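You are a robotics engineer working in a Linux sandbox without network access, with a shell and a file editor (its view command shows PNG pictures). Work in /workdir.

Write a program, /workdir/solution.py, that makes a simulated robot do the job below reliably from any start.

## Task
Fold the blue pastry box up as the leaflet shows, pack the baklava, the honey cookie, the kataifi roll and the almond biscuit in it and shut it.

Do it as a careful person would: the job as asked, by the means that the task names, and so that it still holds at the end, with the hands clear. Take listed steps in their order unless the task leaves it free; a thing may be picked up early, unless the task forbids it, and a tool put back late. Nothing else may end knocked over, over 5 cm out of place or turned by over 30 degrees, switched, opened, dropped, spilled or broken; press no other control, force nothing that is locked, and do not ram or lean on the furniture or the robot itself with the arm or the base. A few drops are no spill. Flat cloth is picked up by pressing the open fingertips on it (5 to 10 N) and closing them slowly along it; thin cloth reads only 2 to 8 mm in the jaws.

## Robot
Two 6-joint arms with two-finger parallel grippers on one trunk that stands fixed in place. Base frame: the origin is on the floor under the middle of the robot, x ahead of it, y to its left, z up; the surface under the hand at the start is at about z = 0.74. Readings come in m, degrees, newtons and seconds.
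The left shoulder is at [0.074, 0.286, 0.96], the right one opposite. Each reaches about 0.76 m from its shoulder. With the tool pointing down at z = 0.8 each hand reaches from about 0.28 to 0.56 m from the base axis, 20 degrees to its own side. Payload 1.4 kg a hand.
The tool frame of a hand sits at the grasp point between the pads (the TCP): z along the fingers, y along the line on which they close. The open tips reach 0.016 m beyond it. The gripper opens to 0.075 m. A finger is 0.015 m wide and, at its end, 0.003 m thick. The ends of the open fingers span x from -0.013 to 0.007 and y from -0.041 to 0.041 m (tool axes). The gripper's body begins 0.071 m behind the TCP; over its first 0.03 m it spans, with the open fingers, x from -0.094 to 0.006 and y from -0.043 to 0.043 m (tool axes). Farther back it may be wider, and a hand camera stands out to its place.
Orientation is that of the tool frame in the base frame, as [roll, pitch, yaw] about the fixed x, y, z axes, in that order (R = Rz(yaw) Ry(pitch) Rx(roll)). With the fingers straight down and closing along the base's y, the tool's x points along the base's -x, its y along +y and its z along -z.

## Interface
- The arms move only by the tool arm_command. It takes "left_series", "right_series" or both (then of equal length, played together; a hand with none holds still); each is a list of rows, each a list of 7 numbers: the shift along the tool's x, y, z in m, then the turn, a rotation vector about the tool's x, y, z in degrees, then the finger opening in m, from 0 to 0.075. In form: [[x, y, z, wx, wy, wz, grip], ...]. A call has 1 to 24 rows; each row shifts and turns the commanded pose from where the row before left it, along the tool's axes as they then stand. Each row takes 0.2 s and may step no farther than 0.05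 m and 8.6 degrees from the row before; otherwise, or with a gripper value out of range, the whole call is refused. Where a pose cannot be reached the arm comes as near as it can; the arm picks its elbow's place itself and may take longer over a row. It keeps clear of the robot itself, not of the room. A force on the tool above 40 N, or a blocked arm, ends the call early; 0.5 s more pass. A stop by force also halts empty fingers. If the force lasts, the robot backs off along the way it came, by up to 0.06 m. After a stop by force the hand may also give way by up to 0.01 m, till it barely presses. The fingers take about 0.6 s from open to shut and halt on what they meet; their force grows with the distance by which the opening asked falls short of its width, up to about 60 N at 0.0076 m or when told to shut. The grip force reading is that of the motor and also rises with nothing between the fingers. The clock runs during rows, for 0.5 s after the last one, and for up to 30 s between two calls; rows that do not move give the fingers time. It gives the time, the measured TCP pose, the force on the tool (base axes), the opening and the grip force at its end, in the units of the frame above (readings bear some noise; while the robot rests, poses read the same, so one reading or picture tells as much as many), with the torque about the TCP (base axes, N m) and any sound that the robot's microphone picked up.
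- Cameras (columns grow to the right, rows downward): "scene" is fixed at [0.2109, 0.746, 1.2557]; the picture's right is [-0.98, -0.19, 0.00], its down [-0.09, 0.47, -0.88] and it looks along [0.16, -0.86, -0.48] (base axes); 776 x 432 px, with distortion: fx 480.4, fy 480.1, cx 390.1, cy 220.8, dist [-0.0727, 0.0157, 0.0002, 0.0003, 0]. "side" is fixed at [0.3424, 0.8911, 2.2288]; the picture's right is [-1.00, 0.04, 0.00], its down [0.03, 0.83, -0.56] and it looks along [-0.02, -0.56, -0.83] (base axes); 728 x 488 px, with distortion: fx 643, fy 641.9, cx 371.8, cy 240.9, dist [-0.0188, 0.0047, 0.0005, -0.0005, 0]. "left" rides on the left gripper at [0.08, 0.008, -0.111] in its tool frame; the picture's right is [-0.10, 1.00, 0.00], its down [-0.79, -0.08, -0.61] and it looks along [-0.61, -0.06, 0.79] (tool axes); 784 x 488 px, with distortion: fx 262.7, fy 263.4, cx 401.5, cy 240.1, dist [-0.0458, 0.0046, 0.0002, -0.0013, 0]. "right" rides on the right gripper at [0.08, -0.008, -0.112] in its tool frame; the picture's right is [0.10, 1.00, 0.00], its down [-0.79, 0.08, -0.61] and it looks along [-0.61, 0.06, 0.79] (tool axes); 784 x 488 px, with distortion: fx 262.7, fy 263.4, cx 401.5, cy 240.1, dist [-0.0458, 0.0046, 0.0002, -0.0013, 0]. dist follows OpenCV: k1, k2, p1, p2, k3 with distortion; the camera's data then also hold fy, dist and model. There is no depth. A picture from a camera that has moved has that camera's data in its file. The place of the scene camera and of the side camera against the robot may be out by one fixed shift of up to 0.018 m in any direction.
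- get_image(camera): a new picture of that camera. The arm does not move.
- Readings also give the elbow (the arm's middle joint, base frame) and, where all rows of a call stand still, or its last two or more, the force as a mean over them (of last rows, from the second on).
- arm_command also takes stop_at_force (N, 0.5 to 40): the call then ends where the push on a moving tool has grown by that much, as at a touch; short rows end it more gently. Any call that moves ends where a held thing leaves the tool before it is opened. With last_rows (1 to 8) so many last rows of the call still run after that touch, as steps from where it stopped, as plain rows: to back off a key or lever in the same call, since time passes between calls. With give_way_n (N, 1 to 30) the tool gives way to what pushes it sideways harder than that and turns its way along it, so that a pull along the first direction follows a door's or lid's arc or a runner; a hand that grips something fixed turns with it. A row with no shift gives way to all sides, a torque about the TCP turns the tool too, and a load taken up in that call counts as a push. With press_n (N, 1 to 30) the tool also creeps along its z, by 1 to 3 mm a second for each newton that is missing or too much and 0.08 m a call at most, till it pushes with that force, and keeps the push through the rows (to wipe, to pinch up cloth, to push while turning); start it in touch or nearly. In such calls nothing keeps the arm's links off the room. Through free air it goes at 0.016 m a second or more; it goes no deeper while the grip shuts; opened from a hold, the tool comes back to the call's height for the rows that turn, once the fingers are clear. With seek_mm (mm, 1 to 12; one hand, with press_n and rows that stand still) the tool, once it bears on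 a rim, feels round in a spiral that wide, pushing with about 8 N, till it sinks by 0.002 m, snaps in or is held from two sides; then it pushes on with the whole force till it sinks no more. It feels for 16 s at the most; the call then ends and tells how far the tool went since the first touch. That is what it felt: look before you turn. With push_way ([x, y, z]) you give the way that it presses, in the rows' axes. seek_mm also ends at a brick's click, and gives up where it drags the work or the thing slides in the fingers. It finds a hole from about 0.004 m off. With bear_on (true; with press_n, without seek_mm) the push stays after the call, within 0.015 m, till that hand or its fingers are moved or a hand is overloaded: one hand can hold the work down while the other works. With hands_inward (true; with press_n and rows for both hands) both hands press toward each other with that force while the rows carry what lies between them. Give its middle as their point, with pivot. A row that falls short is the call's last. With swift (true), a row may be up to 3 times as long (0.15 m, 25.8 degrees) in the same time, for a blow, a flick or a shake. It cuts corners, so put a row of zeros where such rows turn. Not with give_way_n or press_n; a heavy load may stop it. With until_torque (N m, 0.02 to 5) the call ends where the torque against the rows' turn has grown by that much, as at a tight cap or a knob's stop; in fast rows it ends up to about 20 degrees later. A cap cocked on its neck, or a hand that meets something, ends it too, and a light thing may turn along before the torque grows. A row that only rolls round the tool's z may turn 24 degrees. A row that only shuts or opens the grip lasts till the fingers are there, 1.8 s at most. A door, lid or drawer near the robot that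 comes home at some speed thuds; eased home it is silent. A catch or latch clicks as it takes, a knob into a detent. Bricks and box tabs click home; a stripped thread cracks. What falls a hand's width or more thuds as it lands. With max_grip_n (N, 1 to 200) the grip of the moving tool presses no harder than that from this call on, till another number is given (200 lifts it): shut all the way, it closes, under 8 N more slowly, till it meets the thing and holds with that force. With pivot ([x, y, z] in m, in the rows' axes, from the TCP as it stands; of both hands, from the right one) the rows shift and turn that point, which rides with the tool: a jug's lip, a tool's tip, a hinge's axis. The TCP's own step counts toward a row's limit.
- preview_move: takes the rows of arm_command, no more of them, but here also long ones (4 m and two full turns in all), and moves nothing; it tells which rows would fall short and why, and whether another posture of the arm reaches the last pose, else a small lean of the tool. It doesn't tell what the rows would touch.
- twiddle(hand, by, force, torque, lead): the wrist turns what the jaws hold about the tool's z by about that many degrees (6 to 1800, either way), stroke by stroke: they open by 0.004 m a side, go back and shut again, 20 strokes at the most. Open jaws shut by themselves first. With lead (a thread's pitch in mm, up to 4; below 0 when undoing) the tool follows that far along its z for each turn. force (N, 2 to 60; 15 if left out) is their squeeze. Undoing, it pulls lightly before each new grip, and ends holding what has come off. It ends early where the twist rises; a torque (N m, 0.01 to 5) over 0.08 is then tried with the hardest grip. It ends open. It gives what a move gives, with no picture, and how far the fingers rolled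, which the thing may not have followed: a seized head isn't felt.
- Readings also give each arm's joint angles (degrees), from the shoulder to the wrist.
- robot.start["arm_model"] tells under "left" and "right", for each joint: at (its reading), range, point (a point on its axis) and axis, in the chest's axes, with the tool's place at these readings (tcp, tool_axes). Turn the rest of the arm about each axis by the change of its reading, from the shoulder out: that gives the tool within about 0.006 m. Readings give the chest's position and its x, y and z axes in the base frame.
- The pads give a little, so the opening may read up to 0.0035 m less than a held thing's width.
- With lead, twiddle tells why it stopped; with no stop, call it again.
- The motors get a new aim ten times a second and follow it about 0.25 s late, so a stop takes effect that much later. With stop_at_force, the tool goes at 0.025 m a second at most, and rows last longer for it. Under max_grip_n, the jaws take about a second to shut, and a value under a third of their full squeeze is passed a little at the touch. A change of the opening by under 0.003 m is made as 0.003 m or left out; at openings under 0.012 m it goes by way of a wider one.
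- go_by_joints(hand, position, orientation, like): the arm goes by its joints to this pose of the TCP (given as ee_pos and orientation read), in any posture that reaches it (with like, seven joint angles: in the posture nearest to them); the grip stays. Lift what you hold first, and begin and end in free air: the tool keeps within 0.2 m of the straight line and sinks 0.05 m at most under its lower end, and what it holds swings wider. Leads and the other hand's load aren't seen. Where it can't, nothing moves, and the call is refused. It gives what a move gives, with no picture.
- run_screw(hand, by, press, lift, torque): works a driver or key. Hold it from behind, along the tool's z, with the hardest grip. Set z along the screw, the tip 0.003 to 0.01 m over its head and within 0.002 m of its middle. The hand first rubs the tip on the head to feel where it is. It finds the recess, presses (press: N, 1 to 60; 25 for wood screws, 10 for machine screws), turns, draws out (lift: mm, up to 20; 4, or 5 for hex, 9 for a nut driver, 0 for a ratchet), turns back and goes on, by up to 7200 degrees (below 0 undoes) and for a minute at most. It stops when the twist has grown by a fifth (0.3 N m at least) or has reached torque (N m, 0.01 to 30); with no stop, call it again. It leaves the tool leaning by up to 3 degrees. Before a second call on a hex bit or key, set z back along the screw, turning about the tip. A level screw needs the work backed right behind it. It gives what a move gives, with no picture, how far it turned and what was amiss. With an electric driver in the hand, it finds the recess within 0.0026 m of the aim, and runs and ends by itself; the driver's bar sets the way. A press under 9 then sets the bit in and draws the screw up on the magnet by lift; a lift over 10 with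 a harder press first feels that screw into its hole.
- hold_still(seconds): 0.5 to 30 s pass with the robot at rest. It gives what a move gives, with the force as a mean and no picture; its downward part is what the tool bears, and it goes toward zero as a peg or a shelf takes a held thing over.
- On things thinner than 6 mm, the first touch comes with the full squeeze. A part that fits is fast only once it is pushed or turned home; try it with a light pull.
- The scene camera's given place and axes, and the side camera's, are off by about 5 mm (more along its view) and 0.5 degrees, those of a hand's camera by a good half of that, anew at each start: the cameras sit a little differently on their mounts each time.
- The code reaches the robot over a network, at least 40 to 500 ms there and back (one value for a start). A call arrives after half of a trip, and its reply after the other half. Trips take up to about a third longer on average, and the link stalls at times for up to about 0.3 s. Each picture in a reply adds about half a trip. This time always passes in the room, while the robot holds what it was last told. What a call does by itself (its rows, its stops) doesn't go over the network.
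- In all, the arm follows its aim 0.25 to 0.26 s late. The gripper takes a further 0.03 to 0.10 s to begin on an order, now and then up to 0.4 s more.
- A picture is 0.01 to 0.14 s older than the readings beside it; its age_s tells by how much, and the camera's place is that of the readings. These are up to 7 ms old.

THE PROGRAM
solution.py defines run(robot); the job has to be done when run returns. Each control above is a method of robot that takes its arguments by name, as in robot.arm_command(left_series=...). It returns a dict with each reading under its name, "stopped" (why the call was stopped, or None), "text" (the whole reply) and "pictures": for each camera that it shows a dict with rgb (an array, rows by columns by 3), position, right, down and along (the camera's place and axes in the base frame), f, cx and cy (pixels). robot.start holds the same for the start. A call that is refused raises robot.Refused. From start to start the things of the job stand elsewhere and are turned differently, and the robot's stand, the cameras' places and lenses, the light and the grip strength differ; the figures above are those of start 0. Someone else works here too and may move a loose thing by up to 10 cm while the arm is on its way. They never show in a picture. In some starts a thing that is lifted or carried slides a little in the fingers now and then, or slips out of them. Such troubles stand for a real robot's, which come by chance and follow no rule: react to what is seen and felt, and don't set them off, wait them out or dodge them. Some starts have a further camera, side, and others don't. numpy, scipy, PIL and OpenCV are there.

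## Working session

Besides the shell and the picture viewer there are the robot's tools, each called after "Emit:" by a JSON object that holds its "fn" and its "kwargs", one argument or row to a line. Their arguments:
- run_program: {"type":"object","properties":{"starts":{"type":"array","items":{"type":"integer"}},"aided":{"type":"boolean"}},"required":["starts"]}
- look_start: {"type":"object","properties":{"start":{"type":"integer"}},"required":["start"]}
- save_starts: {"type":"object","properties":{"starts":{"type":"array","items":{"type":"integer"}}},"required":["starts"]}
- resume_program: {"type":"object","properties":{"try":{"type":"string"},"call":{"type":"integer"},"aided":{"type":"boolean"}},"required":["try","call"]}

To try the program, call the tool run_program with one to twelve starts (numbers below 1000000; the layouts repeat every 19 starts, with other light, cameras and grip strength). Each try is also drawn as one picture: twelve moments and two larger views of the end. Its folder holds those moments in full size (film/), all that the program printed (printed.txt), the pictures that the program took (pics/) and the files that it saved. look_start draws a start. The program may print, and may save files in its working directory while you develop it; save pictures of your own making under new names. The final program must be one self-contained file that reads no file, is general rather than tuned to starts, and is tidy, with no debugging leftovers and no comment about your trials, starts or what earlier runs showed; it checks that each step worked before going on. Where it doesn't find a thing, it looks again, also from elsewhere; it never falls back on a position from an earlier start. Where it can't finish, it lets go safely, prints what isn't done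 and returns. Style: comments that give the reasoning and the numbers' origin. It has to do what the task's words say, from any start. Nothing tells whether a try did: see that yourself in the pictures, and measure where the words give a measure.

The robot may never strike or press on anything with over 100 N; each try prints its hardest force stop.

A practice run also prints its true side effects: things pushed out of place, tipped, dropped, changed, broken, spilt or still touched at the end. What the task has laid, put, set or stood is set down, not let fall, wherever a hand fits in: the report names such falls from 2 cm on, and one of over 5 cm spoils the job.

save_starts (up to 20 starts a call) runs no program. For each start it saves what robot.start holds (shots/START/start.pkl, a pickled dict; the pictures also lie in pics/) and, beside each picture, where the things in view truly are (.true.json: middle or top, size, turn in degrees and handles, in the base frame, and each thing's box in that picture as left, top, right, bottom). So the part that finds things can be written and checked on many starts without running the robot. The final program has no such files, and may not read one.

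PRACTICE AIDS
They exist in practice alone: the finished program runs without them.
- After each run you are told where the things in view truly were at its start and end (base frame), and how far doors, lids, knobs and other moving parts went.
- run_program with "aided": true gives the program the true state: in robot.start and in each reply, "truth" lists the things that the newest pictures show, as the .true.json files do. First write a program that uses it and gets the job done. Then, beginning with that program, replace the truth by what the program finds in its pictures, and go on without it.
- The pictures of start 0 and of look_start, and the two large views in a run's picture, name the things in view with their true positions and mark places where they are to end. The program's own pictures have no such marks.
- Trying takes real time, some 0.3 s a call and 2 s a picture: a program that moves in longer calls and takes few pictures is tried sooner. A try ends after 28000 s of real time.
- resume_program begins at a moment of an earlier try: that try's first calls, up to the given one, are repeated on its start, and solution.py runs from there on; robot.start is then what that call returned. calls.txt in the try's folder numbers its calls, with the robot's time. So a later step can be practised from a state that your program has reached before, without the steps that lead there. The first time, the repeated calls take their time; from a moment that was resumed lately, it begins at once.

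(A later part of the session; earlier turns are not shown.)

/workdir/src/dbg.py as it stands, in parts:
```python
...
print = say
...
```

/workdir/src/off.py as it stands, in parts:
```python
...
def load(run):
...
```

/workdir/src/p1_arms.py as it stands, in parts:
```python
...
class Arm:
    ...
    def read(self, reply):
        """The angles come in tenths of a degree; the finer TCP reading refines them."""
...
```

```bash
cd /workdir/src; cat p6_pastries.py p7_pack.py
```

```text
# ---------------------------------------------------------------- pastries

PIXEL = 0.002                           # of the maps in which pastries are sought
FOOD_LEVEL = 0.018                      # halfway up what shows above the paper case


class Pastry:
    """A pastry's foot, the direction of its long side, and how plainly it was seen."""

    def __init__(self, place, yaw, contrast, colours):
        self.place, self.yaw, self.contrast = place, yaw, contrast
        self.paleness, self.brightness, self.redness = colours[0], colours[1], colours[3] / max(colours[2], 0.1)
        self.doubted = self.packed = False

    def distance(self, other):
        return np.linalg.norm((self.place - other.place)[:2])


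def square(half):
    side = np.arange(-int(half / PIXEL), int(half / PIXEL) + 1) * PIXEL
    return np.stack(np.meshgrid(side, side, indexing='ij'), -1)


def oval(points, yaw, length, width):
    """Which points lie in a box with rounded corners about the origin."""
    return (abs(points @ rot(Z, yaw)[:2, :2] / [length / 2, width / 2]) ** 3).sum(-1) < 1


def least_warm(views, points):
    """Each point's colours in the view where it is least warm (the wood's warmth being 1,
    unseen points' 9). That removes glare, and warm things at other levels."""
    layers = []
    for view in views:
        view.locate()
        colours, pixels = view.colours(), view.project(points)
        colours[..., 2:] /= np.median(colours[is_wood(colours), 2]) if is_wood(colours).any() else 90
        layers.append(sample(cv2.GaussianBlur(colours, (0, 0), 0.8), pixels))
        clear = 1 - cv2.dilate(view.own_hand(), np.ones((17, 17))).astype(np.float32)
        layers[-1][sample(clear, pixels) < 0.99, 2] = 9
    layers = np.array(layers)
    return np.take_along_axis(layers, layers[..., 2:3].argmin(0)[None], 0)[0]


def pastry_scores(warmth, yaw):
    """By how much a pastry-sized core is warmer than what is on each side of it: its
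    case with the dark gap inside, or else the dish."""
    def mean(part):
        return cv2.filter2D(warmth, -1, (part / part.sum()).astype(np.float32))

    near = square(0.037)
    along, across = np.moveaxis(near @ rot(Z, yaw)[:2, :2], 2, 0)
    sector = (np.degrees(np.arctan2(1.7 * across, along)) + 30) % 360 // 60
    core, *rims = [oval(near, yaw, 0.04 + more, 0.017 + more) for more in (0, 0.012, 0.02, 0.029)]
    around = [np.minimum(*[mean(outer & ~inner & (sector == i)) for inner, outer in zip(rims, rims[1:])])
              for i in range(6)]
    return np.minimum(mean(core & (along > 0)), mean(core & (along < 0))) - np.sort(around, 0)[-2:].mean(0)


def find_pastries(views, middle, reach):
    """The pastries within reach of a point at their foot's level, the plainest first."""
    cells = square(reach + 0.04)
    colours = least_warm(views, middle + np.dstack([cells, np.full(cells.shape[:2], FOOD_LEVEL)]))
    seen = colours[..., 2] < 9
    warmth = np.where(seen, np.clip(colours[..., 2], 0, 1), 0.5).astype(np.float32)
    scores = np.array([pastry_scores(warmth, yaw) for yaw in range(0, 180, 10)])
    best, found = scores.max(0) * seen * (abs(cells) < reach).all(2), []
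    while best.max() > 0.15:
        cell = np.unravel_index(best.argmax(), best.shape)
        at, yaw = cells[cell], 10 * scores.argmax(0)[cell]
        level = np.median(warmth[oval(cells - at, yaw, 0.04, 0.017)]) - 0.5 * best[cell]
        for _ in range(3):
            blob = oval(cells - at, yaw, 0.062, 0.038) & (warmth > level)
            at, (x, y) = cells[blob].mean(0), np.linalg.eigh(np.cov(cells[blob].T))[1][:, 1]
            yaw = np.degrees(np.arctan2(y, x))
        # A strip of bare table between two things goes on beyond a pastry's size.
        leak = (warmth > level)[oval(cells - at, yaw, 0.072, 0.048) & ~oval(cells - at, yaw, 0.064, 0.04)].mean()
        found.append(Pastry(middle + [*at, 0], yaw, best[cell] * (1 - min(leak, 0.7)), np.median(colours[blob], 0)))
        best[oval(cells - at, yaw, 0.09, 0.06) | oval(cells - cells[cell], 0, 0.02, 0.02)] = 0
    return sorted(found, key=lambda pastry: -pastry.contrast)


# ------------------------------------------------------- packing and shutting

PASTRIES = ['baklava', 'honey cookie', 'kataifi roll', 'almond biscuit']
DISH_LEVEL = 0.005                      # a dish's well, above the table
GRIP_LEVEL = 0.018                      # the pads above a pastry's foot: the tips then clear the dish
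SOFT_GRIP = 4                           # food dents from 7 N on

# Each hand's places (u, v) in the box. The row is staggered, so that a finger never
# has to go into the 7 mm between two pastries. The further two are the other hand's.
SLOTS = [(0.022, 0.02), (0.061, -0.014), (-0.022, 0.02), (-0.061, -0.014)]

# Balls that cover a hand behind its fingers: their middles in tool axes, and radii.
HULL = np.array([(0.09, 0, -0.12, 0.028), (0.04, 0, -0.125, 0.02), (-0.044, 0, -0.12, 0.035), (-0.044, 0, -0.19, 0.04)]
                + [(x, y, -0.07, 0.02) for x in (-0.08, -0.005) for y in (-0.035, 0.035)])


class Packer(Folder):
    """Finds the pastries, sets them in the box and shuts it."""

    def __init__(self, robot):
        super().__init__(robot)
        self.pastries, self.filled, self.fixtures = {}, [], None

    def list_pastries(self):
        """Takes the four plainest on both sides of the box, and tells them by colour."""
        views, level = self.overview, self.carton.place[2] + DISH_LEVEL
        for out in (0.34, 0.42, None):
            found = sorted((pastry for side in (1, -1) for pastry in find_pastries(
                [view for view in views if view.arm.side == side], np.array([0.44, -0.39 * side, level]), 0.26)),
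                key=lambda pastry: -pastry.contrast)[:4]
            if len(found) == 4 and found[3].contrast > 0.27:
                break
            if not out:
                raise Trouble('there are not four pastries in sight')
            views = self.views([(0.33, out, 0.2, (0, 0, 0)), (0.43, out, 0.19, (55, 10, 0)), (0.47, out, 0.19, (-25, 15, 0))])
        rims = GRID[(self.table.room < 0) & (self.table.room > -1.5 * CELL) & (GRID[..., 0] > 0.2)]
        self.fixtures = rims[cdist(rims, [pastry.place[:2] for pastry in found]).min(1) > 0.11]    # not the dishes
        for index, mark in ((3, 'paleness'), (1, 'redness'), (0, 'brightness'), (2, 'contrast')):
            self.pastries[PASTRIES[index]] = found.pop(np.argmax([getattr(pastry, mark) for pastry in found]))

    def hazard(self, ways):
        """Zero if these waypoints keep clear of joint limits, the robot's trunk and
        shoulder, the carton, and things that may be tall; else the more, the worse."""
        path, margin = trace(ways[0].arm, ways)
        balls = np.vstack([way.tcp() + HULL[:, :3] @ way.turn.T for way, _ in path])
        (x, y, z), radii = balls.T, np.tile(HULL[:, 3], len(path))
        room = np.min([np.hypot(np.maximum(x - 0.152, 0), np.maximum(z - 0.85, 0)), np.hypot(x - 0.074, abs(y) - 0.286) - 0.06,
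                       cdist(balls, self.carton.place + self.carton.edges() @ self.carton.axes.T).min(1)], 0) - radii
        beside = cdist(balls[:, :2], self.fixtures).min(1, initial=1) + 0.25 * (z - self.carton.place[2]) - radii
        return 0.2 * max(2 - margin, 0) + 300 * max(0.008 - room.min(), 0) + np.clip(20 * (0.015 - beside.min()), 0, 0.6)

    def seek(self, hand, pastry):
        """Looks for a pastry from three sides, up to 13 cm around its last place.
        Tells whether it has moved."""
        x, out, views = pastry.place[0], np.clip(-hand.side * pastry.place[1], 0.1, 0.44), []
        self.move(hand.here(max(self.carton.place[2] + 0.15 - hand.arm.way.point[2], 0) * Z))
        for yaw in (-30, 15, 65):
            poses = [hand.over_table(max(x - short, 0.3), out, 0.17, (yaw, pitch, 0))
                     for short, pitch in ((0, 0), (0.04, 8), (0.08, 20), (0.14, 25), (0.2, 25), (-0.06, -12))]
            self.move(poses[np.argmin([self.hazard([pose]) + 0.1 * i for i, pose in enumerate(poses)])])
            views.append(View(self.robot, hand.arm))
        others = [other for other in self.pastries.values() if other is not pastry]
        found = [seen for seen in find_pastries(views, pastry.place, 0.13)
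                 if min(map(seen.distance, others)) > 0.02 and abs(seen.paleness - pastry.paleness) < 0.12]
        if not found:
            raise Trouble('a pastry is not to be seen')
        moved, pastry.place, pastry.yaw = pastry.distance(found[0]) > 0.007, found[0].place, found[0].yaw
        return moved

    def plan_grip(self, hand, pastry):
        """The waypoints beside the box, above the pastry and on its long sides, and the
        hand's pitch. The jaws turn a pastry that lies up to 25 degrees askew in them."""
        u = ((pastry.place - self.carton.place) @ self.carton.axes)[0]
        level = self.carton.place[2] + (0.063 if abs(u) > 0.17 else 0.09)      # over its neighbour, or over the walls
        near = [(other.place - pastry.place + along * rot(Z, other.yaw) @ U) @ rot(Z, pastry.yaw)
                for other in self.pastries.values() if other is not pastry for along in (-0.012, 0, 0.012)]
        # The neighbour is 16 mm thick about those points, and a finger needs 8 mm.
        gap = np.clip(2 * (min([abs(y) for x, y, _ in near if abs(x) < 0.03] + [1]) - 0.024), 0.044, 0.056)
        plans = []
        for yaw, twist, pitch in itertools.product((0, 180), (0, -25, 25), (28, 20, 36, 10, 0)):
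            grip = Way(hand.arm, pastry.place + GRIP_LEVEL * Z, tool(pastry.yaw + yaw + twist, pitch), gap, spot=PAD, rows=2)
            ways = [hand.way((0.17, -0.015, level - self.carton.place[2]), lean(0, max(pitch, 22)), gap, spot=PAD),
                    grip.but(point=np.r_[grip.point[:2], level], rows=1), grip]
            plans.append((self.hazard(ways[1:]) + 0.025 * (abs(twist) + abs(pitch - 28)), ways, pitch))
        return min(plans, key=lambda plan: plan[0])[1:]

    def reach_for(self, hand, pastry):
        """Brings the open hand above the pastry and sees that it is still there. That last
        look is along the pastry, so it can only better the aim sideways."""
        for attempt in range(4):
            settled = pastry.doubted and not self.seek(hand, pastry) and attempt > 0
            pastry.doubted = True
            self.move(hand.way((0.19, -0.015, 0.13), lean(0, 25), 0.056, spot=PAD))
            (beside, above, grip), pitch = self.plan_grip(hand, pastry)
            self.move(above.but(point=above.point + 0.02 * Z), above)
            for seen in find_pastries([View(self.robot, hand.arm)], pastry.place, 0.025)[:1]:
                if seen.distance(pastry) < 0.011:
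                    across = grip.turn[:, 1]
                    grip.point, settled = grip.point + 0.7 * across * (across @ (seen.place - pastry.place)), True
            if settled:
                return beside, above, grip, pitch
        raise Trouble('the pastry does not stay where it is seen')

    def pack(self, name):
        """Carries a pastry low over the table, should it slip, and sets it down in the box."""
        self.place(0.355, 0.42, 0, (-8, 8))
        if not self.pastries:
            self.list_pastries()
        pastry = self.pastries[name]
        hand = self.hands[1 if pastry.place[1] < self.carton.place[1] else -1]
        arm, (u, v) = hand.arm, next((u, v) for u, v in SLOTS if (hand.side * u, v) not in self.filled)
        beside, above, grip, pitch = self.reach_for(hand, pastry)
        self.move(grip.but(point=grip.point + 0.012 * Z, rows=1), grip, max_grip_n=SOFT_GRIP)
        self.move(grip.but(gap=0, rows=1), grip.but(gap=0))

        def over(z, share=1, rows=1):   # the hand leans away from the lid, and a little from the end wall
            return hand.way((u, share * v, z), face(0, -4 * (u > 0.04), max(pitch, 22)), spot=PAD, rows=rows)

        # It is let go 3 mm above the floor, so as never to be pressed on it.
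        down = 2 * HALF_CARD + GRIP_LEVEL + 0.003 + 0.024 * cos_sin(max(22 - pitch, 0))[1]
        above, beside, self.rig.carrying = above.but(gap=0), beside.but(gap=0), True
        try:
            for leg in ([], [above.but(rows=3)], [beside], [hand.way((0.15, -0.015, 0.092), lean(0, max(pitch, 22)), spot=PAD),
                                                            over(0.092, 0), over(0.06, 0.3), over(0.05), over(down, rows=4)]):
                if leg:
                    self.move(*leg)
                if not 0.02 < arm.width < 0.043:
                    raise Trouble('the %s is not in the fingers' % name)
        except Trouble:
            if 0.02 < arm.width < 0.043:
                self.move(hand.here(max(above.point[2] - arm.way.point[2], 0) * Z, gap=0), above, grip.but(gap=0, rows=3))
            raise
        finally:
            pastry.place[:2], self.rig.carrying = arm.way.point[:2], False
            gap = np.clip(arm.width + 0.007, 0.036, 0.075)
            self.move(hand.here(gap=gap), hand.here(gap=gap, rows=2), hand.here(0.03 * Z, gap=gap, rows=3))
        self.move(hand.here((0, -0.02 - v, 0.04)), hand.way((u, -0.02, 0.15), lean(0, 10), 0.075))
        pastry.yaw = self.carton.yaw
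        if any(seen.distance(pastry) < 0.016 for seen in find_pastries([View(self.robot, arm)], pastry.place, 0.025)):
            pastry.packed = True
            self.filled.append((hand.side * u, v))

    def shut_lid(self):
        """The right hand's rear finger swings the lid forward. Its front finger then bends
        the tuck flap in and steers it behind the front wall, and the rear one presses the
        lid home. The left hand holds the box by the top of its end wall."""
        self.place(0.355, 0.41, 0, (-5, 5))
        right, left, half = self.right, self.left, 44

        def on_lid(lid, out, roll, push, gap=0.075, off=HALF_CARD, rise=0, rows=1):
            top = Panel('lid', 90, lid)
            return right.way(top.at(-0.01, out, -off) + rise * Z, face(90, roll, 30), gap, -1, push * top.inward, rows=rows)

        def on_tuck(lid, tuck, roll, share, play, out=0.032):
            """With the force that balances the moments of both creases."""
            top, flap = Panel('lid', 90, lid), Panel('tuck', 90, lid, tuck)
            point = flap.at(-0.01, out, -0.001)
            force = np.linalg.solve([np.cross(U, point - panel.origin)[1:] for panel in (top, flap)],
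                                    [0.07, share * np.interp(tuck, [55, 65, 108], [0, 0.022, 0.072])])
            gap = ((point - flap.origin) @ top.inward + play) / cos_sin(lid + roll)[0]
            return right.way(point, face(90, roll, 30), gap, 1, (0, *force))

        start = min(self.angles['lid'], half)
        self.move(left.way((0.15, -0.04, 0.11), lean(45, 35), 0.02), left.way((0.12, 0, 0.09), face(0, 35, 30)),
                  *left.press((0.0995, 0, 0.053), face(0, 35, 30), 9, top=0.012))
        self.move(right.way((0.12, 0, 0.22), lean(70, 30), 0.075), on_lid(start, 0.095, -5, 0, off=0.022, rise=0.07),
                  on_lid(start, 0.095, -5, 0, off=0.022))
        self.move(*[on_lid(lid, 0.09, np.interp(lid, [0, half], [-5, 18]), 0.9) for lid in steps(start, half, 9)],
                  on_lid(half, 0.09, 18, 0.9, 0.043, rows=4), on_lid(half, 0.09, 18, 0.9, 0.043), max_grip_n=10)
        self.move(*[on_tuck(half, tuck, np.interp(tuck, [61, 115], [4, -20]), 1, 0.003) for tuck in steps(55, 115, 9)])
        self.move(*[on_tuck(lid, 115, np.interp(lid, [half, 66], [-20, -32]), 0.2, 0.001) for lid in steps(half, 62, 6)])
        self.move(on_tuck(66, 115, -32, 0.2, 0.001), on_tuck(71, 112, -28, 0.2, 0.001, 0.028))
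        self.move(on_lid(73, 0.078, -8, 1, 0.036, rows=3), on_lid(82, 0.078, 0, 1.5, 0.05, rows=3),
                  on_lid(90, 0.078, 0, 2, 0.05, rows=2), on_lid(90, 0.078, 0, 5, 0.05, rows=2))
        self.wait(3)
        self.angles.update({'lid': 89, 'tuck': 90, 'left wing': 90, 'right wing': 90})

    def jobs(self):
        packing = [('pack the ' + name, partial(self.pack, name), ['lid'],
                    lambda name=name: name in self.pastries and self.pastries[name].packed) for name in PASTRIES]
        return self.folds() + packing + [('shut the lid', self.shut_lid, ['lid'], lambda: self.angles['lid'] > 84)]


def run(robot):
    packer = Packer(robot)
    left = packer.jobs()
    try:
        packer.survey()
        while left:
            packer.attempt(*left[0][1:])
            left.pop(0)
        print('The box is folded, packed and shut.')
    except (Trouble, robot.Refused) as trouble:
        print('Gave up: %s. Not done: %s.' % (trouble, ', '.join(name for name, *_ in left)))
        try:
            packer.let_go()
        except (Trouble, robot.Refused) as trouble:
            print('The hands could not be lifted clear: %s.' % trouble)
```

```bash
cd /workdir/src; cat dbg.py xf.py x3.py dry.py t8.py go.sh mk.sh sum.sh logs.sh
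```

```text
# ======================================================= development only
import pickle, time, traceback, os, glob
np.set_printoptions(precision=4, suppress=True, linewidth=200)
LOG = open('log.txt', 'w')
def say(*a): LOG.write(' '.join(map(str, a)) + '\n'); LOG.flush()
def I(x, k=1): return np.round(np.array(x) * k).astype(int).tolist()
SHORT = {n: ''.join(w[0] for w in n.split()) + ('' if ' ' in n else n[1]) for n in NAMES}
class Spy:
    """records every reply (pictures stay in pics/) and keeps the newest truth"""
    def __init__(s, robot, n=0):
        s.r, s.start, s.n, s.rec, s.truth, s.Refused = robot, robot.start, n, [], {}, getattr(robot, 'Refused', Exception)
        s.gauge, s.fresh, s.said, s.clock = None, set(), {}, 0; s.note('start', robot.start)
    def note(s, name, r):
        if name in ('start', 'get_image'): s.fresh = s.fresh | {t['name'] for t in r.get('truth') or []}
        else: s.fresh = set()
        for t in r.get('truth') or []: s.truth[t['name']] = t
        s.clock = r.get('clock', s.clock)
        s.rec.append((name, {k: ({c: {a: b for a, b in p.items() if a != 'rgb'} for c, p in v.items()} if k == 'pictures' else v) for k, v in r.items()}))
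        if r.get('stopped'): say('  STOP', s.n, str(r['stopped'])[:110])
        if 'heard' in r.get('text', ''): say('  ', s.n, re.findall('heard:.*', r['text']))
    def __getattr__(s, name):
        if name.startswith('__'): raise AttributeError(name)
        def call(**k):
            r = getattr(s.r, name)(**k); s.n += 1; s.note(name, r); return r
        return call
    def save(s): pickle.dump(s.rec, open('rec.pkl', 'wb'))
def true_carton(spy):
    t = spy.truth.get('blue pastry box')
    if not t: return None
    a = np.radians(t['yaw']); num = den = 0; ang = dict.fromkeys(NAMES, 0.0); fresh = set()
    for n, x in spy.truth.items():
        if 'now' in x and n.startswith('blue pastry box '):
            k = n[16:]; key = k.replace('lid wing', 'wing').replace('wall top', 'top').replace(' wall', '').replace(' flap', ''); ang[key] = x['now']
            if n in spy.fresh: fresh.add(key)
            r0 = {'left outer wall': (-0.1005, 0), 'right outer wall': (0.1005, 0), 'front wall': (0, -0.0535), 'back wall': (0, 0.0535)}.get(k)
            if r0 and n in spy.fresh:
                r0 = rot(Z, t['yaw'])[:2, :2] @ r0; e = np.array(x['pivot'][:2]) - t['centre'][:2] - r0; num += r0[0] * e[1] - r0[1] * e[0]; den += r0 @ r0
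    c = Carton([*t['centre'][:2], 0.74], wrap(np.degrees(a + num / (den + 0.01)) + 90), ang); c.fresh = fresh
    return c
def gauged(spy, p):
    (t, ty), (m, my) = spy.gauge; return m + rot(Z, my - ty) @ (np.r_[p[:2], t[2]] - t)
def versus(b):
    T = true_carton(b.robot); c = b.carton
    if T is None or b.robot.gauge is None: return 'at %s %.1f %s' % (I(c.place[:2], 1e3), c.yaw, ' '.join('%s%d' % (SHORT[n], a) for n, a in c.angles.items() if abs(a) > 5))
    (t, ty), (m, my) = b.robot.gauge
    return 'at %s %.1f err %s %.1f  %s' % (I(c.place[:2], 1e3), c.yaw, I((c.place - gauged(b.robot, T.place))[:2], 1e3), wrap(c.yaw - T.yaw - my + ty),
        ' '.join('%s%.0f%s' % (SHORT[n], c.angles[n], '/%.0f' % T.angles[n] if n in T.fresh else '') for n in NAMES if abs(c.angles[n] - b.robot.said.get(n, 0)) > 6 or (n in T.fresh and abs(T.angles[n] - c.angles[n]) > 6)))
def watch(cls, name, after):
    f = getattr(cls, name)
    def g(s, *a, **k):
        r = f(s, *a, **k); after(s, r, *a, **k); return r
    setattr(cls, name, g)
LAST = [None]
watch(Fit, 'refine', lambda f, r, *a: LAST.__setitem__(0, f))
def on_fit(b, ok, views, loose, reach):
    f = LAST[0]
    say(' look%d' % len(views) if ok else ' NOFIT%d' % len(views), b.robot.n, 'm%d/%.0f' % (f.matches, f.misfit() * 1e3), versus(b)); b.robot.said = dict(b.angles)
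def prior(f):
    def g(b, views, loose, reach):
        b.robot.rec.append(('fit', dict(n=len(views), loose=loose, reach=reach, carton=vars(b.carton.copy()), views=[(v.exerted, v.width, v.slack) for v in views if v], errors={k: a.errors.copy() for k, a in b.rig.arms.items()}, gauge=b.robot.gauge))); return f(b, views, loose, reach)
    return g
Bench.fit = prior(Bench.fit)
def keep(b, name):
    say('KEEP', name, b.robot.n, 't=%.0f' % b.robot.clock)
    pickle.dump(dict(arms={k: {**vars(a), 'way': {**vars(a.way), 'arm': None}} for k, a in b.rig.arms.items()}, carton=vars(b.carton), table=vars(b.table), gauge=b.robot.gauge, n=b.robot.n,
        more={k: {n: vars(p) for n, p in v.items()} if k == 'pastries' else v for k, v in vars(b).items() if k in ('locked', 'filled', 'pastries', 'fixtures')}), open('ck_%s.pkl' % name, 'wb'))
def restore(robot, cls, run, name):
    d = pickle.load(open('/workdir/runs/%s/ck_%s.pkl' % (run, name), 'rb')); first = pickle.load(open('/workdir/shots/0/start.pkl', 'rb'))
    spy = Spy(robot, d['n']); spy.start = first; b = cls(spy); spy.gauge = d['gauge']
    for k, a in b.rig.arms.items(): vars(a).update(d['arms'][k]); a.way = Way(**{**d['arms'][k]['way'], 'arm': a})
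    b.carton.place, b.carton.yaw = d['carton']['place'], d['carton']['yaw']; b.angles.update(d['carton']['angles']); vars(b).update(d['more'])
    b.pastries = {n: (lambda p: (vars(p).update(v), p)[1])(Pastry.__new__(Pastry)) for n, v in b.pastries.items()}; b.overview = [None] * len(b.pastries)
    b.table = Table.__new__(Table); vars(b.table).update(d['table']); spy.rec.append(('restore', d)); return b
print = say
def on_cal(b, views, *a):
    T = true_carton(b.robot); say(' cal', len(b.calibration.sights), I(b.carton.place, 1e3), round(b.carton.yaw, 1), T and (I(b.carton.place - T.place, 1e3), round(wrap(b.carton.yaw - T.yaw), 1)))
    if T: b.robot.gauge = (T.place, T.yaw), (b.carton.place.copy(), b.carton.yaw)
watch(Bench, 'fit', on_fit); watch(Bench, 'calibrate', on_cal)
watch(Bench, 'slide', lambda b, r, route: say(' slid', len(route), 'to', I(b.carton.place[:2], 1e3), b.carton.yaw, 'goal', I(route[-1] * [1e3, 1e3, 1])))
SPY = [None]
_fp = find_pastries
def find_pastries(views, middle, reach):
    found = _fp(views, middle, reach); spy = SPY[0]; out = []
    for p in found[:4]:
        d = [(np.linalg.norm((p.place - gauged(spy, spy.truth[n]['centre']))[:2]), n) for n in PASTRIES if n in spy.truth and spy.gauge]
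        e, n = min(d) if d else (1, '')
        out.append('%s %s %d' % (n[:3], I((p.place - gauged(spy, spy.truth[n]['centre']))[:2], 1e3), wrap(p.yaw - spy.truth[n]['yaw'] - spy.gauge[1][1] + spy.gauge[0][1], 180)) if e < 0.03 else '?%s %d' % (I(p.place[:2], 1e3), p.yaw))
        out[-1] += ' c%.2f' % p.contrast
    say(' find%d' % len(views), spy.n, ' | '.join(out)); return found
_init = Spy.__init__
def init(s, *a): _init(s, *a); SPY[0] = s
Spy.__init__ = init
watch(Packer, 'plan_grip', lambda b, r, hand, p: say(' plan', I(p.place[:2], 1e3), 'yaw', round(wrap(p.yaw, 180)), 'tool', round(np.degrees(np.arctan2(-r[0][2].turn[0, 1], r[0][2].turn[1, 1]))), 'pitch', r[1], 'gap', I(r[0][2].gap, 1e3), 'haz %.2f' % b.hazard(r[0][1:])))
watch(Packer, 'list_pastries', lambda b, r: say(' listed', *['%s %s' % (n[:3], I(p.place[:2], 1e3)) for n, p in b.pastries.items()]))
def on_pack(b, r, name):
    t, T = b.robot.truth.get(name), true_carton(b.robot)
    if t: say(' in box', name, I((t['centre'] - T.place) @ T.axes, 1e3), round(wrap(t['yaw'] - T.yaw, 180)), t.get('tilt', ''))
watch(Packer, 'pack', on_pack)
FROM=None; LAST_STEP=99
def go(b,first=0,last=99):
    for i,(name,action,loose,done) in enumerate(b.jobs()):
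        if first<=i<=last: keep(b,str(i)); say('#',name); b.attempt(action,loose,done)
    keep(b,str(min(last,i)+1))
def run(robot):
    b=restore(robot,Packer,*FROM) if FROM else Packer(Spy(robot))
    try:
        if not FROM: b.survey()
        elif not b.overview: b.overview=b.views(HIGH_POSES[1:]); b.inspect()
        go(b,int(FROM[1]) if FROM else 0,LAST_STEP)
    except Exception: say(traceback.format_exc()[-500:])
    finally: b.robot.save()
"""dry run: a robot that follows exactly, a carton that does as planned; prints near misses"""
import sys,os,json; sys.path.insert(0,'/workdir/dev'); import geo
exec(open('/workdir/src/off.py').read())
I3=np.eye(3); Z3=np.zeros(3); TT=[0]; SHOW=[]; CRIT={}; IM=[]
SLAB=[(geo.Cvx(geo.cbox((-0.1,-0.45,0.7),(0.152,0.45,0.85)),'slab',0.02),Z3,I3)]
PC=[geo.Cvx([[u,v,z] for u,v,_ in o for z in(-0.0008,0.0008)],SHORT[n]) for n,o in zip(NAMES,OUTLINES)]
def armgeo(a,q,p,R):
    pt,_,P,_=a.chain(q); P=P+p-pt; w=p+R@[-0.044,0,-0.19]
    return [(geo.Cvx(geo.ccyl(x,y,r,6),n,0.02),Z3,I3) for x,y,r,n in((P[1],P[2],0.04,'upper'),(P[2],P[3],0.04,'fore'),(P[3],P[4],0.036,'l4'),(P[4],w,0.036,'l5'))]
class Fake:
    Refused=ValueError
    def __init__(s,n=18): s.start=pickle.load(open('/workdir/shots/%d/start.pkl'%n,'rb'))
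def dry(b,skip=(),lim=0.002):
    rig=b.rig; b.robot.dry=True
    def play(paths,first,count,options):
        res={}; TT[0]+=count*0.2+0.7; tag=[f.name+':%d'%f.lineno for f in traceback.extract_stack() if f.name not in('move','play','<module>','g')][-1]
        def note(key,v,lim):
            if v[0]<lim: res[key]=min(res.get(key,(9,)),(*v,i))
        BG=[(c,p,R) for c,(p,R) in zip(PC,b.carton.frames()) if c.name not in skip]
        for i in range(count):
            for a,path in paths.items(): a.told=a.order(*path[min(i,len(path)-1)]); a.q=a.aim; a.width=a.way.gap
            if i%2 and i<count-1: continue
            G={a:geo.hand(a.way.tcp(),a.way.turn,a.way.gap)+armgeo(a,a.aim,a.way.tcp(),a.way.turn) for a in rig.arms.values()}; note('hands',geo.dist(*G.values()),0.03)
            C={a:geo.hand(*a.told,a.way.gap)+armgeo(a,a.aim,*a.told) for a in rig.arms.values()}; d=geo.dist(*C.values()); note('cmd',d,0.035)
            if d[0]<CRIT.get(tag,(0.045,))[0]: CRIT[tag]=(d[0],d[1:],{a.name:(*a.told,a.way.gap) for a in C})
            for a in paths:
                h=a.name[0]; lo=geo.low(G[a]); note('low'+h,(lo[0]-0.74,lo[1]),0.012)
                note('slab'+h,geo.dist([g for g in G[a] if g[0].name not in('cam','upper','stalk')],SLAB),0.028); note('slabcam'+h,geo.dist([g for g in G[a] if g[0].name=='cam'],SLAB),0.008); note('marg'+h,(a.solve(a.way,a.aim)[1]/1e3,),0.0)
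                if lim:
                    for g in BG: note(h+':'+g[0].name,geo.dist([x for x in G[a] if not x[0].name.endswith('_0')],[g]),lim)
        if tag in SHOW: IM.append(np.hstack([geo.render([((90,160,255),BG)]+[(c,G[a]) for c,a in zip(((230,120,120),(90,200,90)),G)],b.carton.axes@e,b.carton.place+0.07*Z,(420,340),0.5) for e in((0.3,-1,0.5),(1,0,0.05),(0,-0.01,1))])); save(np.vstack(IM))
        if res: print(tag,'(%d):'%count,*['%s %.0f %s;'%(k,v[0]*1e3,' '.join(str(x) for x in v[1:] if x!=k.split(':')[-1]).replace('finger','f')) for k,v in res.items()])
        return count
    rig.play=play; rig.wait=b.wait=lambda s:TT.__setitem__(0,TT[0]+s)
    globals()['View']=lambda *a:None
    b.fit=lambda *a,**k:True
exec(open('/workdir/src/dry.py').read())
b=Folder(Spy(Fake(18))); dry(b,lim=0); b.place=lambda *a:None; b.rig.clicks=0
re_=b.roll_end
def roll(h): re_(h); b.rig.clicks+=2
b.roll_end=roll
b.carton.place[0]=float(sys.argv[1]); b.inspect()
for name,action,loose,done in b.folds(): print('#',name,round(TT[0])); b.attempt(action,loose,done)
print(TT,open('log.txt').read())
pickle.dump(CRIT,open('/workdir/src/crit.pkl','wb')); print({k:round(v[0]*1e3) for k,v in CRIT.items()})
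#!/bin/bash
# go.sh [run ck [last]]  builds solution.py for a whole or resumed run
cd /workdir/src
if [ -n "$2" ]; then echo "FROM=('$1','$2'); LAST_STEP=${3:-99}" > xf.py; grep "KEEP $2 " ../runs/$1/log.txt; else echo "FROM=None; LAST_STEP=${1:-99}" > xf.py; fi
./mk.sh dbg.py x3.py xf.py
#!/bin/bash
cd /workdir/src; cat p[0-9]_*.py "$@" > ../solution.py; python3 -m py_compile ../solution.py
#!/bin/bash
# short account of the newest batch
cd /workdir/runs; n=${1:-$(ls -d [0-9]*|tail -1|cut -c1-3)}; for d in ${n}_*; do echo "== $d $(grep KEEP $d/log.txt | awk '{printf "%s:%s ",$2,$3}') $(grep KEEP $d/log.txt | tail -1 | cut -d' ' -f4)"; grep -E "STOP|Trouble|NOFIT|Error|thud|crack" $d/log.txt | cut -c1-150 | head -${2:-6}; done
#!/bin/bash
cd /workdir/runs; n=$(ls -d [0-9]*|tail -1|cut -c1-3); for d in ${n}_*; do echo "== $d"; cut -c1-220 $d/log.txt | tail -${1:-60}; done
```

```bash
cd /workdir/src; cat x6.py off.py; cat ../dev/geo.py; ls ../runs/087_start3; cat tr.py rd.py
```

```text
def run(robot):
    rig=Rig(robot); a=rig.arms[1]; rng=np.random.default_rng(0); out=[]
    p0,R0=a.told; left=rig.arms[-1]
    rig.move(Way(left,(0.35,0.4,0.95),tool(),0.05))
    for k in range(110):
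        att=(rng.uniform(-35,140),rng.uniform(0,45),rng.uniform(-48,35)); R=rot(Z,att[0])@tool(0,0,att[2])@rot(V,-att[1]); y,z=rng.uniform(-0.25,0.06),rng.uniform(0.752,0.81); g=float(rng.choice([0,0.04,0.075]))
        hull=HULL[:,:3]@R.T; low=hull[:,2]+z-HULL[:,3]<0.86
        x0=0.152+(HULL[:,3]-hull[:,0])[low].max(initial=0.05)+0.06
        rows=[np.r_[R0.T@(np.array([x0+0.02,y,z])-p0),np.degrees(log(R0.T@R)),g].tolist()]+[np.r_[R.T@[-0.02,0,0],0,0,0,g].tolist()]+[np.r_[R.T@[-0.004,0,0],0,0,0,g].tolist()]*22
        r=robot.preview_move(right_series=rows); out.append((att,R,x0,y,z,g,r['text']))
    pickle.dump(out,open('pv.pkl','wb')); say(out[0][-1]); say(out[1][-1])
"""offline helpers: replay the pictures of a run"""
import os,sys,glob,json; os.makedirs('/tmp/dry',exist_ok=True); os.chdir('/tmp/dry')
exec(''.join(open(f).read() for f in sorted(glob.glob('/workdir/src/p[0-9]_*.py'))+['/workdir/src/dbg.py']))
from PIL import Image
del print
def load(run):
    d='/workdir/runs/'+run; rec=pickle.load(open(d+'/rec.pkl','rb'))
    class R: start=rec[0][1]
    rig=Rig(R); views=[]; spy=Spy(R); fs={c:[f for f in sorted(glob.glob(d+'/pics/*_%s.png'%c)) if '/000_' not in f] for c in('left','right')}
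    for i,(name,r) in enumerate(rec[1:],1):
        spy.note(name,r)
        if name=='get_image':
            cam=list(r['pictures'])[0]
            if cam not in('left','right'): continue
            r['pictures'][cam]['rgb']=np.array(Image.open(fs[cam].pop(0)).convert('RGB'))
            R.get_image=lambda camera:r; views.append(View(R,rig.arms[1 if cam=='right' else -1])); views[-1].n=i
        elif 'left_ee_pos' in r: rig.take(r)
    return rig,views,spy
def save(im,name='a'): Image.fromarray(np.clip(im,0,255).astype(np.uint8)).save('/workdir/v/%s.png'%name)
def tile(ims,n): ims=list(ims); ims+=[ims[0]*0]*(-len(ims)%n); return np.vstack([np.hstack(ims[i:i+n]) for i in range(0,len(ims),n)])
def up(m): return m[::-1,::-1]
from core1 import *
from scipy.spatial import ConvexHull
class Cvx:
    def __init__(s,V,name,d=0.004):
        V=np.array(V,float); h=ConvexHull(V); s.V=V; s.name=name; s.tri=h.simplices; s.eq=h.equations
        E=np.unique(np.round(h.equations,6),axis=0); s.N=E[:,:3]; s.D=E[:,3]; P=[V]
        for t in h.simplices:
            for i in range(3):
                a,b=V[t[i]],V[t[(i+1)%3]]; n=int(np.linalg.norm(b-a)/d)
                if n>1: P.append(a+(b-a)*(np.arange(1,n)/n)[:,None])
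        P=np.vstack(P); s.P=P[np.unique(np.round(P/d*2),axis=0,return_index=True)[1]]; s.c=V.mean(0); s.r=np.linalg.norm(V-s.c,axis=1).max()
    def sd(s,P): return (P@s.N.T+s.D).max(1)
def cbox(a,b): return [[x,y,z] for x in(a[0],b[0]) for y in (a[1],b[1]) for z in (a[2],b[2])]
def ccyl(a,b,r,n=10):
    a=np.array(a,float);b=np.array(b,float);d=(b-a)/np.linalg.norm(b-a);u=np.cross(d,[0.3,0.9,0.1]);u/=np.linalg.norm(u);v=np.cross(d,u)
    return [c+r*(np.cos(t)*u+np.sin(t)*v) for c in(a,b) for t in np.arange(n)*2*np.pi/n]
SEC=[(0.016,-0.003,0.006,0.0028),(0.0,-0.018,0.007,0.005),(-0.02,-0.037,0.008,0.009),(-0.04,-0.06,0.008,0.018),(-0.053,-0.093,0.008,0.024),(-0.068,-0.093,0.008,0.024)]
FING={sg:[Cvx([[x,sg*y,z] for z,x0,x1,t in SEC[i:i+2] for x in(x0,x1) for y in(0,t)],'finger%d_%d'%(sg,i),0.002 if i<2 else 0.004) for i in range(5)] for sg in(-1,1)}
BODY=[Cvx(cbox((-0.093,-0.046,-0.089),(0.008,0.046,-0.062)),'body',0.006),Cvx(ccyl((-0.044,0,-0.089),(-0.044,0,-0.215),0.031),'motor',0.01),Cvx(cbox((-0.096,-0.015,-0.11),(-0.07,0.015,-0.089)),'lump',0.008),
      Cvx(cbox((-0.015,-0.012,-0.13),(0.08,0.012,-0.119)),'stalk',0.008),Cvx(cbox((0.07,-0.022,-0.14),(0.107,0.022,-0.103)),'cam',0.006)]
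def hand(p,R,g):
    return [(c,p+R@[0,sg*g/2,0],R) for sg in(-1,1) for c in FING[sg]]+[(c,p,R) for c in BODY]
def handw(w): return hand(w.tcp(),w.R,w.g)
def armgeo(a,q):
    p,R,P,A=a.kin.fk(q,True); pt,Rt=a.true_fk(q); P=P+(pt-p); I=np.eye(3); z=np.zeros(3)
    w=pt+Rt@[-0.044,0,-0.19]
    return [(Cvx(ccyl(P[1],P[2],0.04,6),'upper',0.02),z,I),(Cvx(ccyl(P[2],P[3],0.04,6),'fore',0.02),z,I),(Cvx(ccyl(P[3],P[4],0.036,6),'l4',0.02),z,I),(Cvx(ccyl(P[4],w,0.036,6),'l5',0.02),z,I)]
def dist(A,B):
    best=(0.05,'','')
    for a,pa,Ra in A:
        for b,pb,Rb in B:
            if np.linalg.norm(pa+Ra@a.c-pb-Rb@b.c)-a.r-b.r>best[0]: continue
            d=min(b.sd((pa+a.P@Ra.T-pb)@Rb).min(),a.sd((pb+b.P@Rb.T-pa)@Ra).min())
            if d<best[0]: best=(d,a.name,b.name)
    return best
def low(A,skip='finger'): return min(((p+c.V@R.T)[:,2].min(),c.name) for c,p,R in A if not (skip and c.name.startswith(skip)))
# panels: name -> parent, hinge point, axis, polygon (flat coordinates)
def mk_panels():
    P={'floor':(None,(0,0),(1,0),[(-.1005,-.0535),(.1005,-.0535),(.1005,.0535),(-.1005,.0535)]),
       'fw':('floor',(0,-.0535),(-1,0),[(-.0983,-.0535),(.0983,-.0535),(.0983,-.1031),(-.0983,-.1031)]),
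       'bw':('floor',(0,.0535),(1,0),[(-.0983,.0535),(.0983,.0535),(.0983,.1034),(-.0983,.1034)]),
       'l':('bw',(0,.1034),(1,0),[(-.0925,.1034),(.0925,.1034),(.0925,.2079),(-.0925,.2079)]),
       'tf':('l',(0,.2079),(1,0),[(s*u,v) for s in(1,-1) for u,v in[(.088,.2079),(.0876,.2348),(.082,.2458),(.0709,.2522)]])}
    for n,s in(('r',1),('l',-1)):
        m=lambda L:[(s*u,v) for u,v in L]; ax=(0,-s)
        P[n+'ow']=('floor',(s*.1005,0),ax,m([(.1005,-.054),(.1508,-.054),(.1508,.054),(.1005,.054)]))
        P[n+'wt']=(n+'ow',(s*.1508,0),ax,m([(.1508,-.052),(.1556,-.052),(.1556,.052),(.1508,.052)]))
        P[n+'iw']=(n+'wt',(s*.1556,0),ax,m([(.1556,-.0513),(.2041,-.048),(.2041,.048),(.1556,.0513)]))
        ear=[(.0983,.0555),(.1473,.058),(.1473,.086),(.1223,.1002),(.0983,.1016)]
        P[n+'fe']=('fw',(s*.0983,0),ax,m([(u,-v) for u,v in ear])); P[n+'be']=('bw',(s*.0983,0),ax,m(ear))
        P[n+'lw']=('l',(s*.0925,0),ax,m([(.0925,.1055),(.1008,.1073),(.1115,.1148),(.1212,.1268),(.1339,.1509),(.1337,.1888),(.0925,.2034)]))
    return P
PAN=mk_panels(); PC={k:Cvx([[u,v,z] for u,v in x[3] for z in(-0.0008,0.0008)],k) for k,x in PAN.items()}
def panel_frames(ang,box):
    F={}
    for k,(par,o,ax,_) in PAN.items():
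        if par is None: F[k]=(box[0]+[0,0,0.0008],box[1]); continue
        p,R=F[par]; o=np.r_[o,0]; Rl=rodr(np.radians(ang.get(k,0))*np.r_[ax,0.]); F[k]=(p+R@(o-Rl@o),R@Rl)
    return F
def boxgeo(ang,box,only=None): return [(PC[k],p,R) for k,(p,R) in panel_frames(ang,box).items() if only is None or k in only]
def render(items,eye,at,size=(500,420),span=0.5):
    eye=np.array(eye,float); z=-eye/np.linalg.norm(eye); x=np.cross(z,[1e-3,0,1]); x/=np.linalg.norm(x); y=np.cross(z,x); C=np.array([x,y,z]); sc=size[0]/span
    im=np.full((size[1],size[0],3),255,np.uint8); Z=np.full((size[1],size[0]),9.); XX,YY=np.meshgrid(np.arange(size[0]),np.arange(size[1]))
    for col,A in items:
        for c,p,R in A:
            V=(p+c.V@R.T-at)@C.T*sc+[size[0]/2,size[1]/2,0]
            for t,e in zip(c.tri,c.eq):
                n=C@R@e[:3]
                if n[2]>-1e-3: continue
                m=np.zeros(im.shape[:2],np.uint8); cv2.fillConvexPoly(m,np.round(V[t,:2]).astype(np.int32),1); j,i=np.nonzero(m)
                d=np.clip(V[t[0],2]-((i-V[t[0],0])*n[0]+(j-V[t[0],1])*n[1])/n[2],V[t,2].min(),V[t,2].max())/sc; k=d<Z[j,i]
                Z[j[k],i[k]]=d[k]; im[j[k],i[k]]=np.array(col)*(0.45+0.55*abs(n@[0.35,0.55,0.76]))
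    return im
if __name__=='__main__':
    box=(np.array([0.408,-0.043,0.74]),rot('z',-97)); B=lambda *x:box[0]+box[1]@x; T=lambda *x:box[1]@rot('z',90)@tool(*x)
    for ul,pl,ur,pr in((-0.025,40,0.028,30),(-0.05,40,0.028,30),(-0.04,42,0.028,40),(-0.06,40,0.028,30)):
        L=handw(W(B(ul,0.02,0.005),T(-90,pl),0.055)); 
        print(ul,pl,ur,pr,[dist(L,handw(W(B(ur,v,z),T(90,pr,r),0.075,1))) for v,z,r in((-0.108,0.003,-4),(-0.05,0.04,0),(-0.016,0.004,0))],low(L))
    Rr=handw(W(B(0.028,-0.108,0.003),T(90,30,-4),0.075,1))
    it=[((255,160,90),boxgeo({'fw':30,'riw':50,'l':30,'rlw':60,'lfe':60},box)),((90,200,90),L),((120,120,230),Rr)]
    cv2.imwrite('../v/a.png',np.hstack([render(it,e,B(0,0,0.05)) for e in((-1,0.3,0.6),(0,-1,0.4),(0,0,1))]))
calls.txt
ck_0.pkl
ck_1.pkl
ck_2.pkl
ck_3.pkl
ck_4.pkl
film
film.png
log.txt
pics
printed.txt
rec.pkl
solution.py
"""tr.py run a b part...  true angles (and the box's height) as they change"""
import pickle,sys
run,a,b=sys.argv[1],int(sys.argv[2]),int(sys.argv[3]); n=0; last=None; T={}; out=[]
for name,r in pickle.load(open('/workdir/runs/%s/rec.pkl'%run,'rb')):
    if name=='restore': n=r['n']
    if name in('fit','restore','start'): continue
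    n+=1
    if name!='get_image': continue
    for t in r.get('truth') or []: T[t['name']]=t
    s='/'.join('%.0f'%T['blue pastry box '+k]['now'] if 'blue pastry box '+k in T else '-' for k in sys.argv[4:])+('^' if T['blue pastry box']['centre'][2]>0.746 else '')
    if a<=n<=b and s!=last: out.append('%d:%s'%(n,s)); last=s
print(run,*out)
import pickle,sys,numpy as np
run,a,b=sys.argv[1],int(sys.argv[2]),int(sys.argv[3])
rec=pickle.load(open('/workdir/runs/%s/rec.pkl'%run,'rb')); n=0
for name,r in rec:
    if name=='restore': n=r['n']
    if name in('fit','restore','start'): continue
    n+=1
    if a<=n<=b and name!='get_image':
        print(n,name[:4],'%.0f'%r['clock'],*['| %s %s F%s g%.1f'%(np.round(np.array(r[h+'_ee_pos'])*1e3).astype(int).tolist(),np.round(r[h+'_orientation']).astype(int).tolist(),np.round(r[h+'_contact_force']).astype(int).tolist(),r[h+'_gripper_width']*1e3) for h in('right','left')],*[l[:200] for l in r['text'].split('\n') if 'reach' in l])
```

View /workdir/start0/pics/000_scene.png

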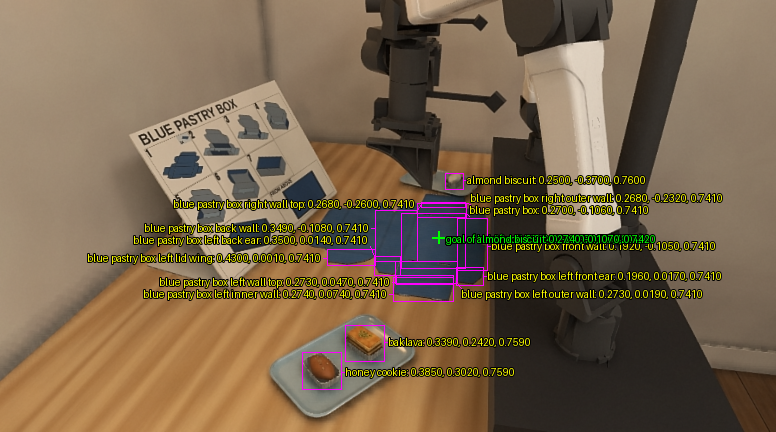

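```bash
cd /workdir/src; cat > g1.py <<'E'
exec(open('/workdir/src/off.py').read())
D=pickle.load(open('/workdir/runs/088_start0/pv.pkl','rb'))
for att,R,x0,y,z,g,t in D[:6]: print(np.round(att),round(x0,3),round(y,3),round(z,3),g,t[:400])
rows=[]
for att,R,x0,y,z,g,t in D:
    m=re.search(r'\(row (\d+): ([^;]*);(?: short by ([\d.]+) m and ([\d.]+))?',t)
    rows.append((m.group(1),m.group(2)[:25],m.group(3)) if m else None)
import collections
print(collections.Counter(r and r[1] for r in rows))
E
python3 g1.py; cat ../runs/087_start0/log.txt | cut -c1-200 | head -60
```

```text
[ 76.  12. -45.] 0.334 -0.245 0.799 0.04 right hand would fall short: row 14, 15, 16, 17, 18, 19, 20, 21, 22, 23, 24 (row 14: joint 3 at its end (1 is at the shoulder); short by 0.005 m and 0.0 degrees; no clear posture reaches the last pose from here; it does with the tool turned by [-13.0, 24.0, -12.0] degrees about the base axes)
[71. 33. -3.] 0.288 0.04 0.799 0.075 right hand would fall short: row 15, 16, 17, 18, 19, 20, 21, 22, 23, 24 (row 15: the arm would meet the robot's body; short by 0.003 m and 0.0 degrees; no clear posture reaches the last pose from here)
[-35.  39. -45.] 0.344 -0.024 0.762 0.0 right hand would fall short: row 1, 2, 3, 4, 5, 6, 7, 8, 9, 10, 11, 12, 13, 14, 15, 16, 17, 18, 19, 20, 21, 22, 23, 24 (row 1: joint 4 at its end (1 is at the shoulder); short by 0.062 m and 10.0 degrees; no clear posture reaches the last pose from here)
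[ 60.  13. -13.] 0.317 -0.241 0.759 0.075 right hand would fall short: row 21, 22, 23, 24 (row 21: the arm would meet the robot's body; short by 0.007 m and 0.0 degrees; no clear posture reaches the last pose from here; it does with the tool turned by [-4.0, 14.0, 0.0] degrees about the base axes)
[82. 29.  3.] 0.267 -0.131 0.81 0.075 right hand would fall short: row 13, 14, 15, 16, 17, 18, 19, 20, 21, 22, 23, 24 (row 13: the arm would meet the robot's body; short by 0.005 m and 0.0 degrees; no clear posture reaches the last pose from here)
[85. 29.  9.] 0.262 -0.129 0.76 0.075 right hand would fall short: row 13, 14, 15, 16, 17, 18, 19, 20, 21, 22, 23, 24 (row 13: the arm would meet the robot's body; short by 0.004 m and 0.0 degrees; no clear posture reaches the last pose from here)
Counter({'the arm would meet the ro': 94, None: 8, 'joint 3 at its end (1 is ': 4, 'joint 4 at its end (1 is ': 2, 'joint 6 at its end (1 is ': 2})
 cal 10 [264, -106, 740] -1.5 ([-6, 0, 0], np.float64(-0.7))
 slid 9 to [290, -20] 15.0 goal [290, -20, 15]
 look4 26 m783/9 at [292, -43] 13.3 err [-1, 0] 0.1  
 cal 26 [292, -43, 742] 13.4 ([-6, -1, 2], np.float64(-0.4))
KEEP 0 50 t=50
# raise the back wall
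 look2 54 m231/6 at [292, -43] 13.4 err [0, 0] -0.1  
 look2 63 m187/10 at [293, -42] 13.6 err [1, 1] 0.1  ba23/23 rbe31/47
 look2 69 m198/10 at [293, -43] 13.7 err [0, 1] 0.1  ba34/34 rbe30/47
 look2 75 m194/10 at [292, -43] 13.7 err [-1, 1] 0.1  rbe30/48
 look4 84 m663/16 at [290, -44] 13.9 err [-1, 1] 0.3  
KEEP 1 84 t=104
# raise the front wall
 slid 6 to [350, -10] 30.0 goal [350, -10, 30]
 look4 94 m685/14 at [339, -17] 27.1 err [0, 0] 0.2  
 slid 1 to [350, -10] 30.0 goal [350, -10, 30]
 look4 103 m683/13 at [341, -16] 27.5 err [0, 0] 0.1  
Trouble: an arm fell short
 look4 115 m704/13 at [344, -13] 26.9 err [0, 0] 0.2  
 slid 1 to [350, -10] 30.0 goal [350, -10, 30]
 look4 124 m688/13 at [345, -13] 27.2 err [0, 0] -0.0  
 slid 1 to [350, -10] 30.0 goal [350, -10, 30]
 look4 133 m694/12 at [346, -13] 27.7 err [0, 0] -0.0  
Trouble: an arm fell short
 look4 145 m705/14 at [348, -10] 26.9 err [0, 0] 0.2  
 slid 1 to [350, -10] 30.0 goal [350, -10, 30]
 look4 154 m698/13 at [348, -11] 27.9 err [0, 0] 0.1  
Trouble: an arm fell short
 look4 166 m701/13 at [350, -9] 27.3 err [0, 1] -0.1  
 slid 1 to [350, -10] 30.0 goal [350, -10, 30]
 look4 175 m703/13 at [350, -10] 28.4 err [-1, 0] -0.0  
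Trouble: an arm fell short
 look4 187 m700/14 at [353, -6] 27.2 err [0, 1] -0.1  
t call last):
  File "solution.py", line 1788, in run
    go(b,int(FROM[1]) if FROM else 0,LAST_STEP)
    ~~^^^^^^^^^^^^^^^^^^^^^^^^^^^^^^^^^^^^^^^^^
  File "solution.py", line 1781, in go
    if first<=i<=last: keep(b,str(i)); say('#',name); b.attempt(action,loose,done)
                                                      ~~~~~~~~~^^^^^^^^^^^^^^^^^^^
  File "solution.py", line 1397, in attempt
    raise Trouble('it did not take in four tries')
<run_path>.Trouble: it did not take in four tries
```

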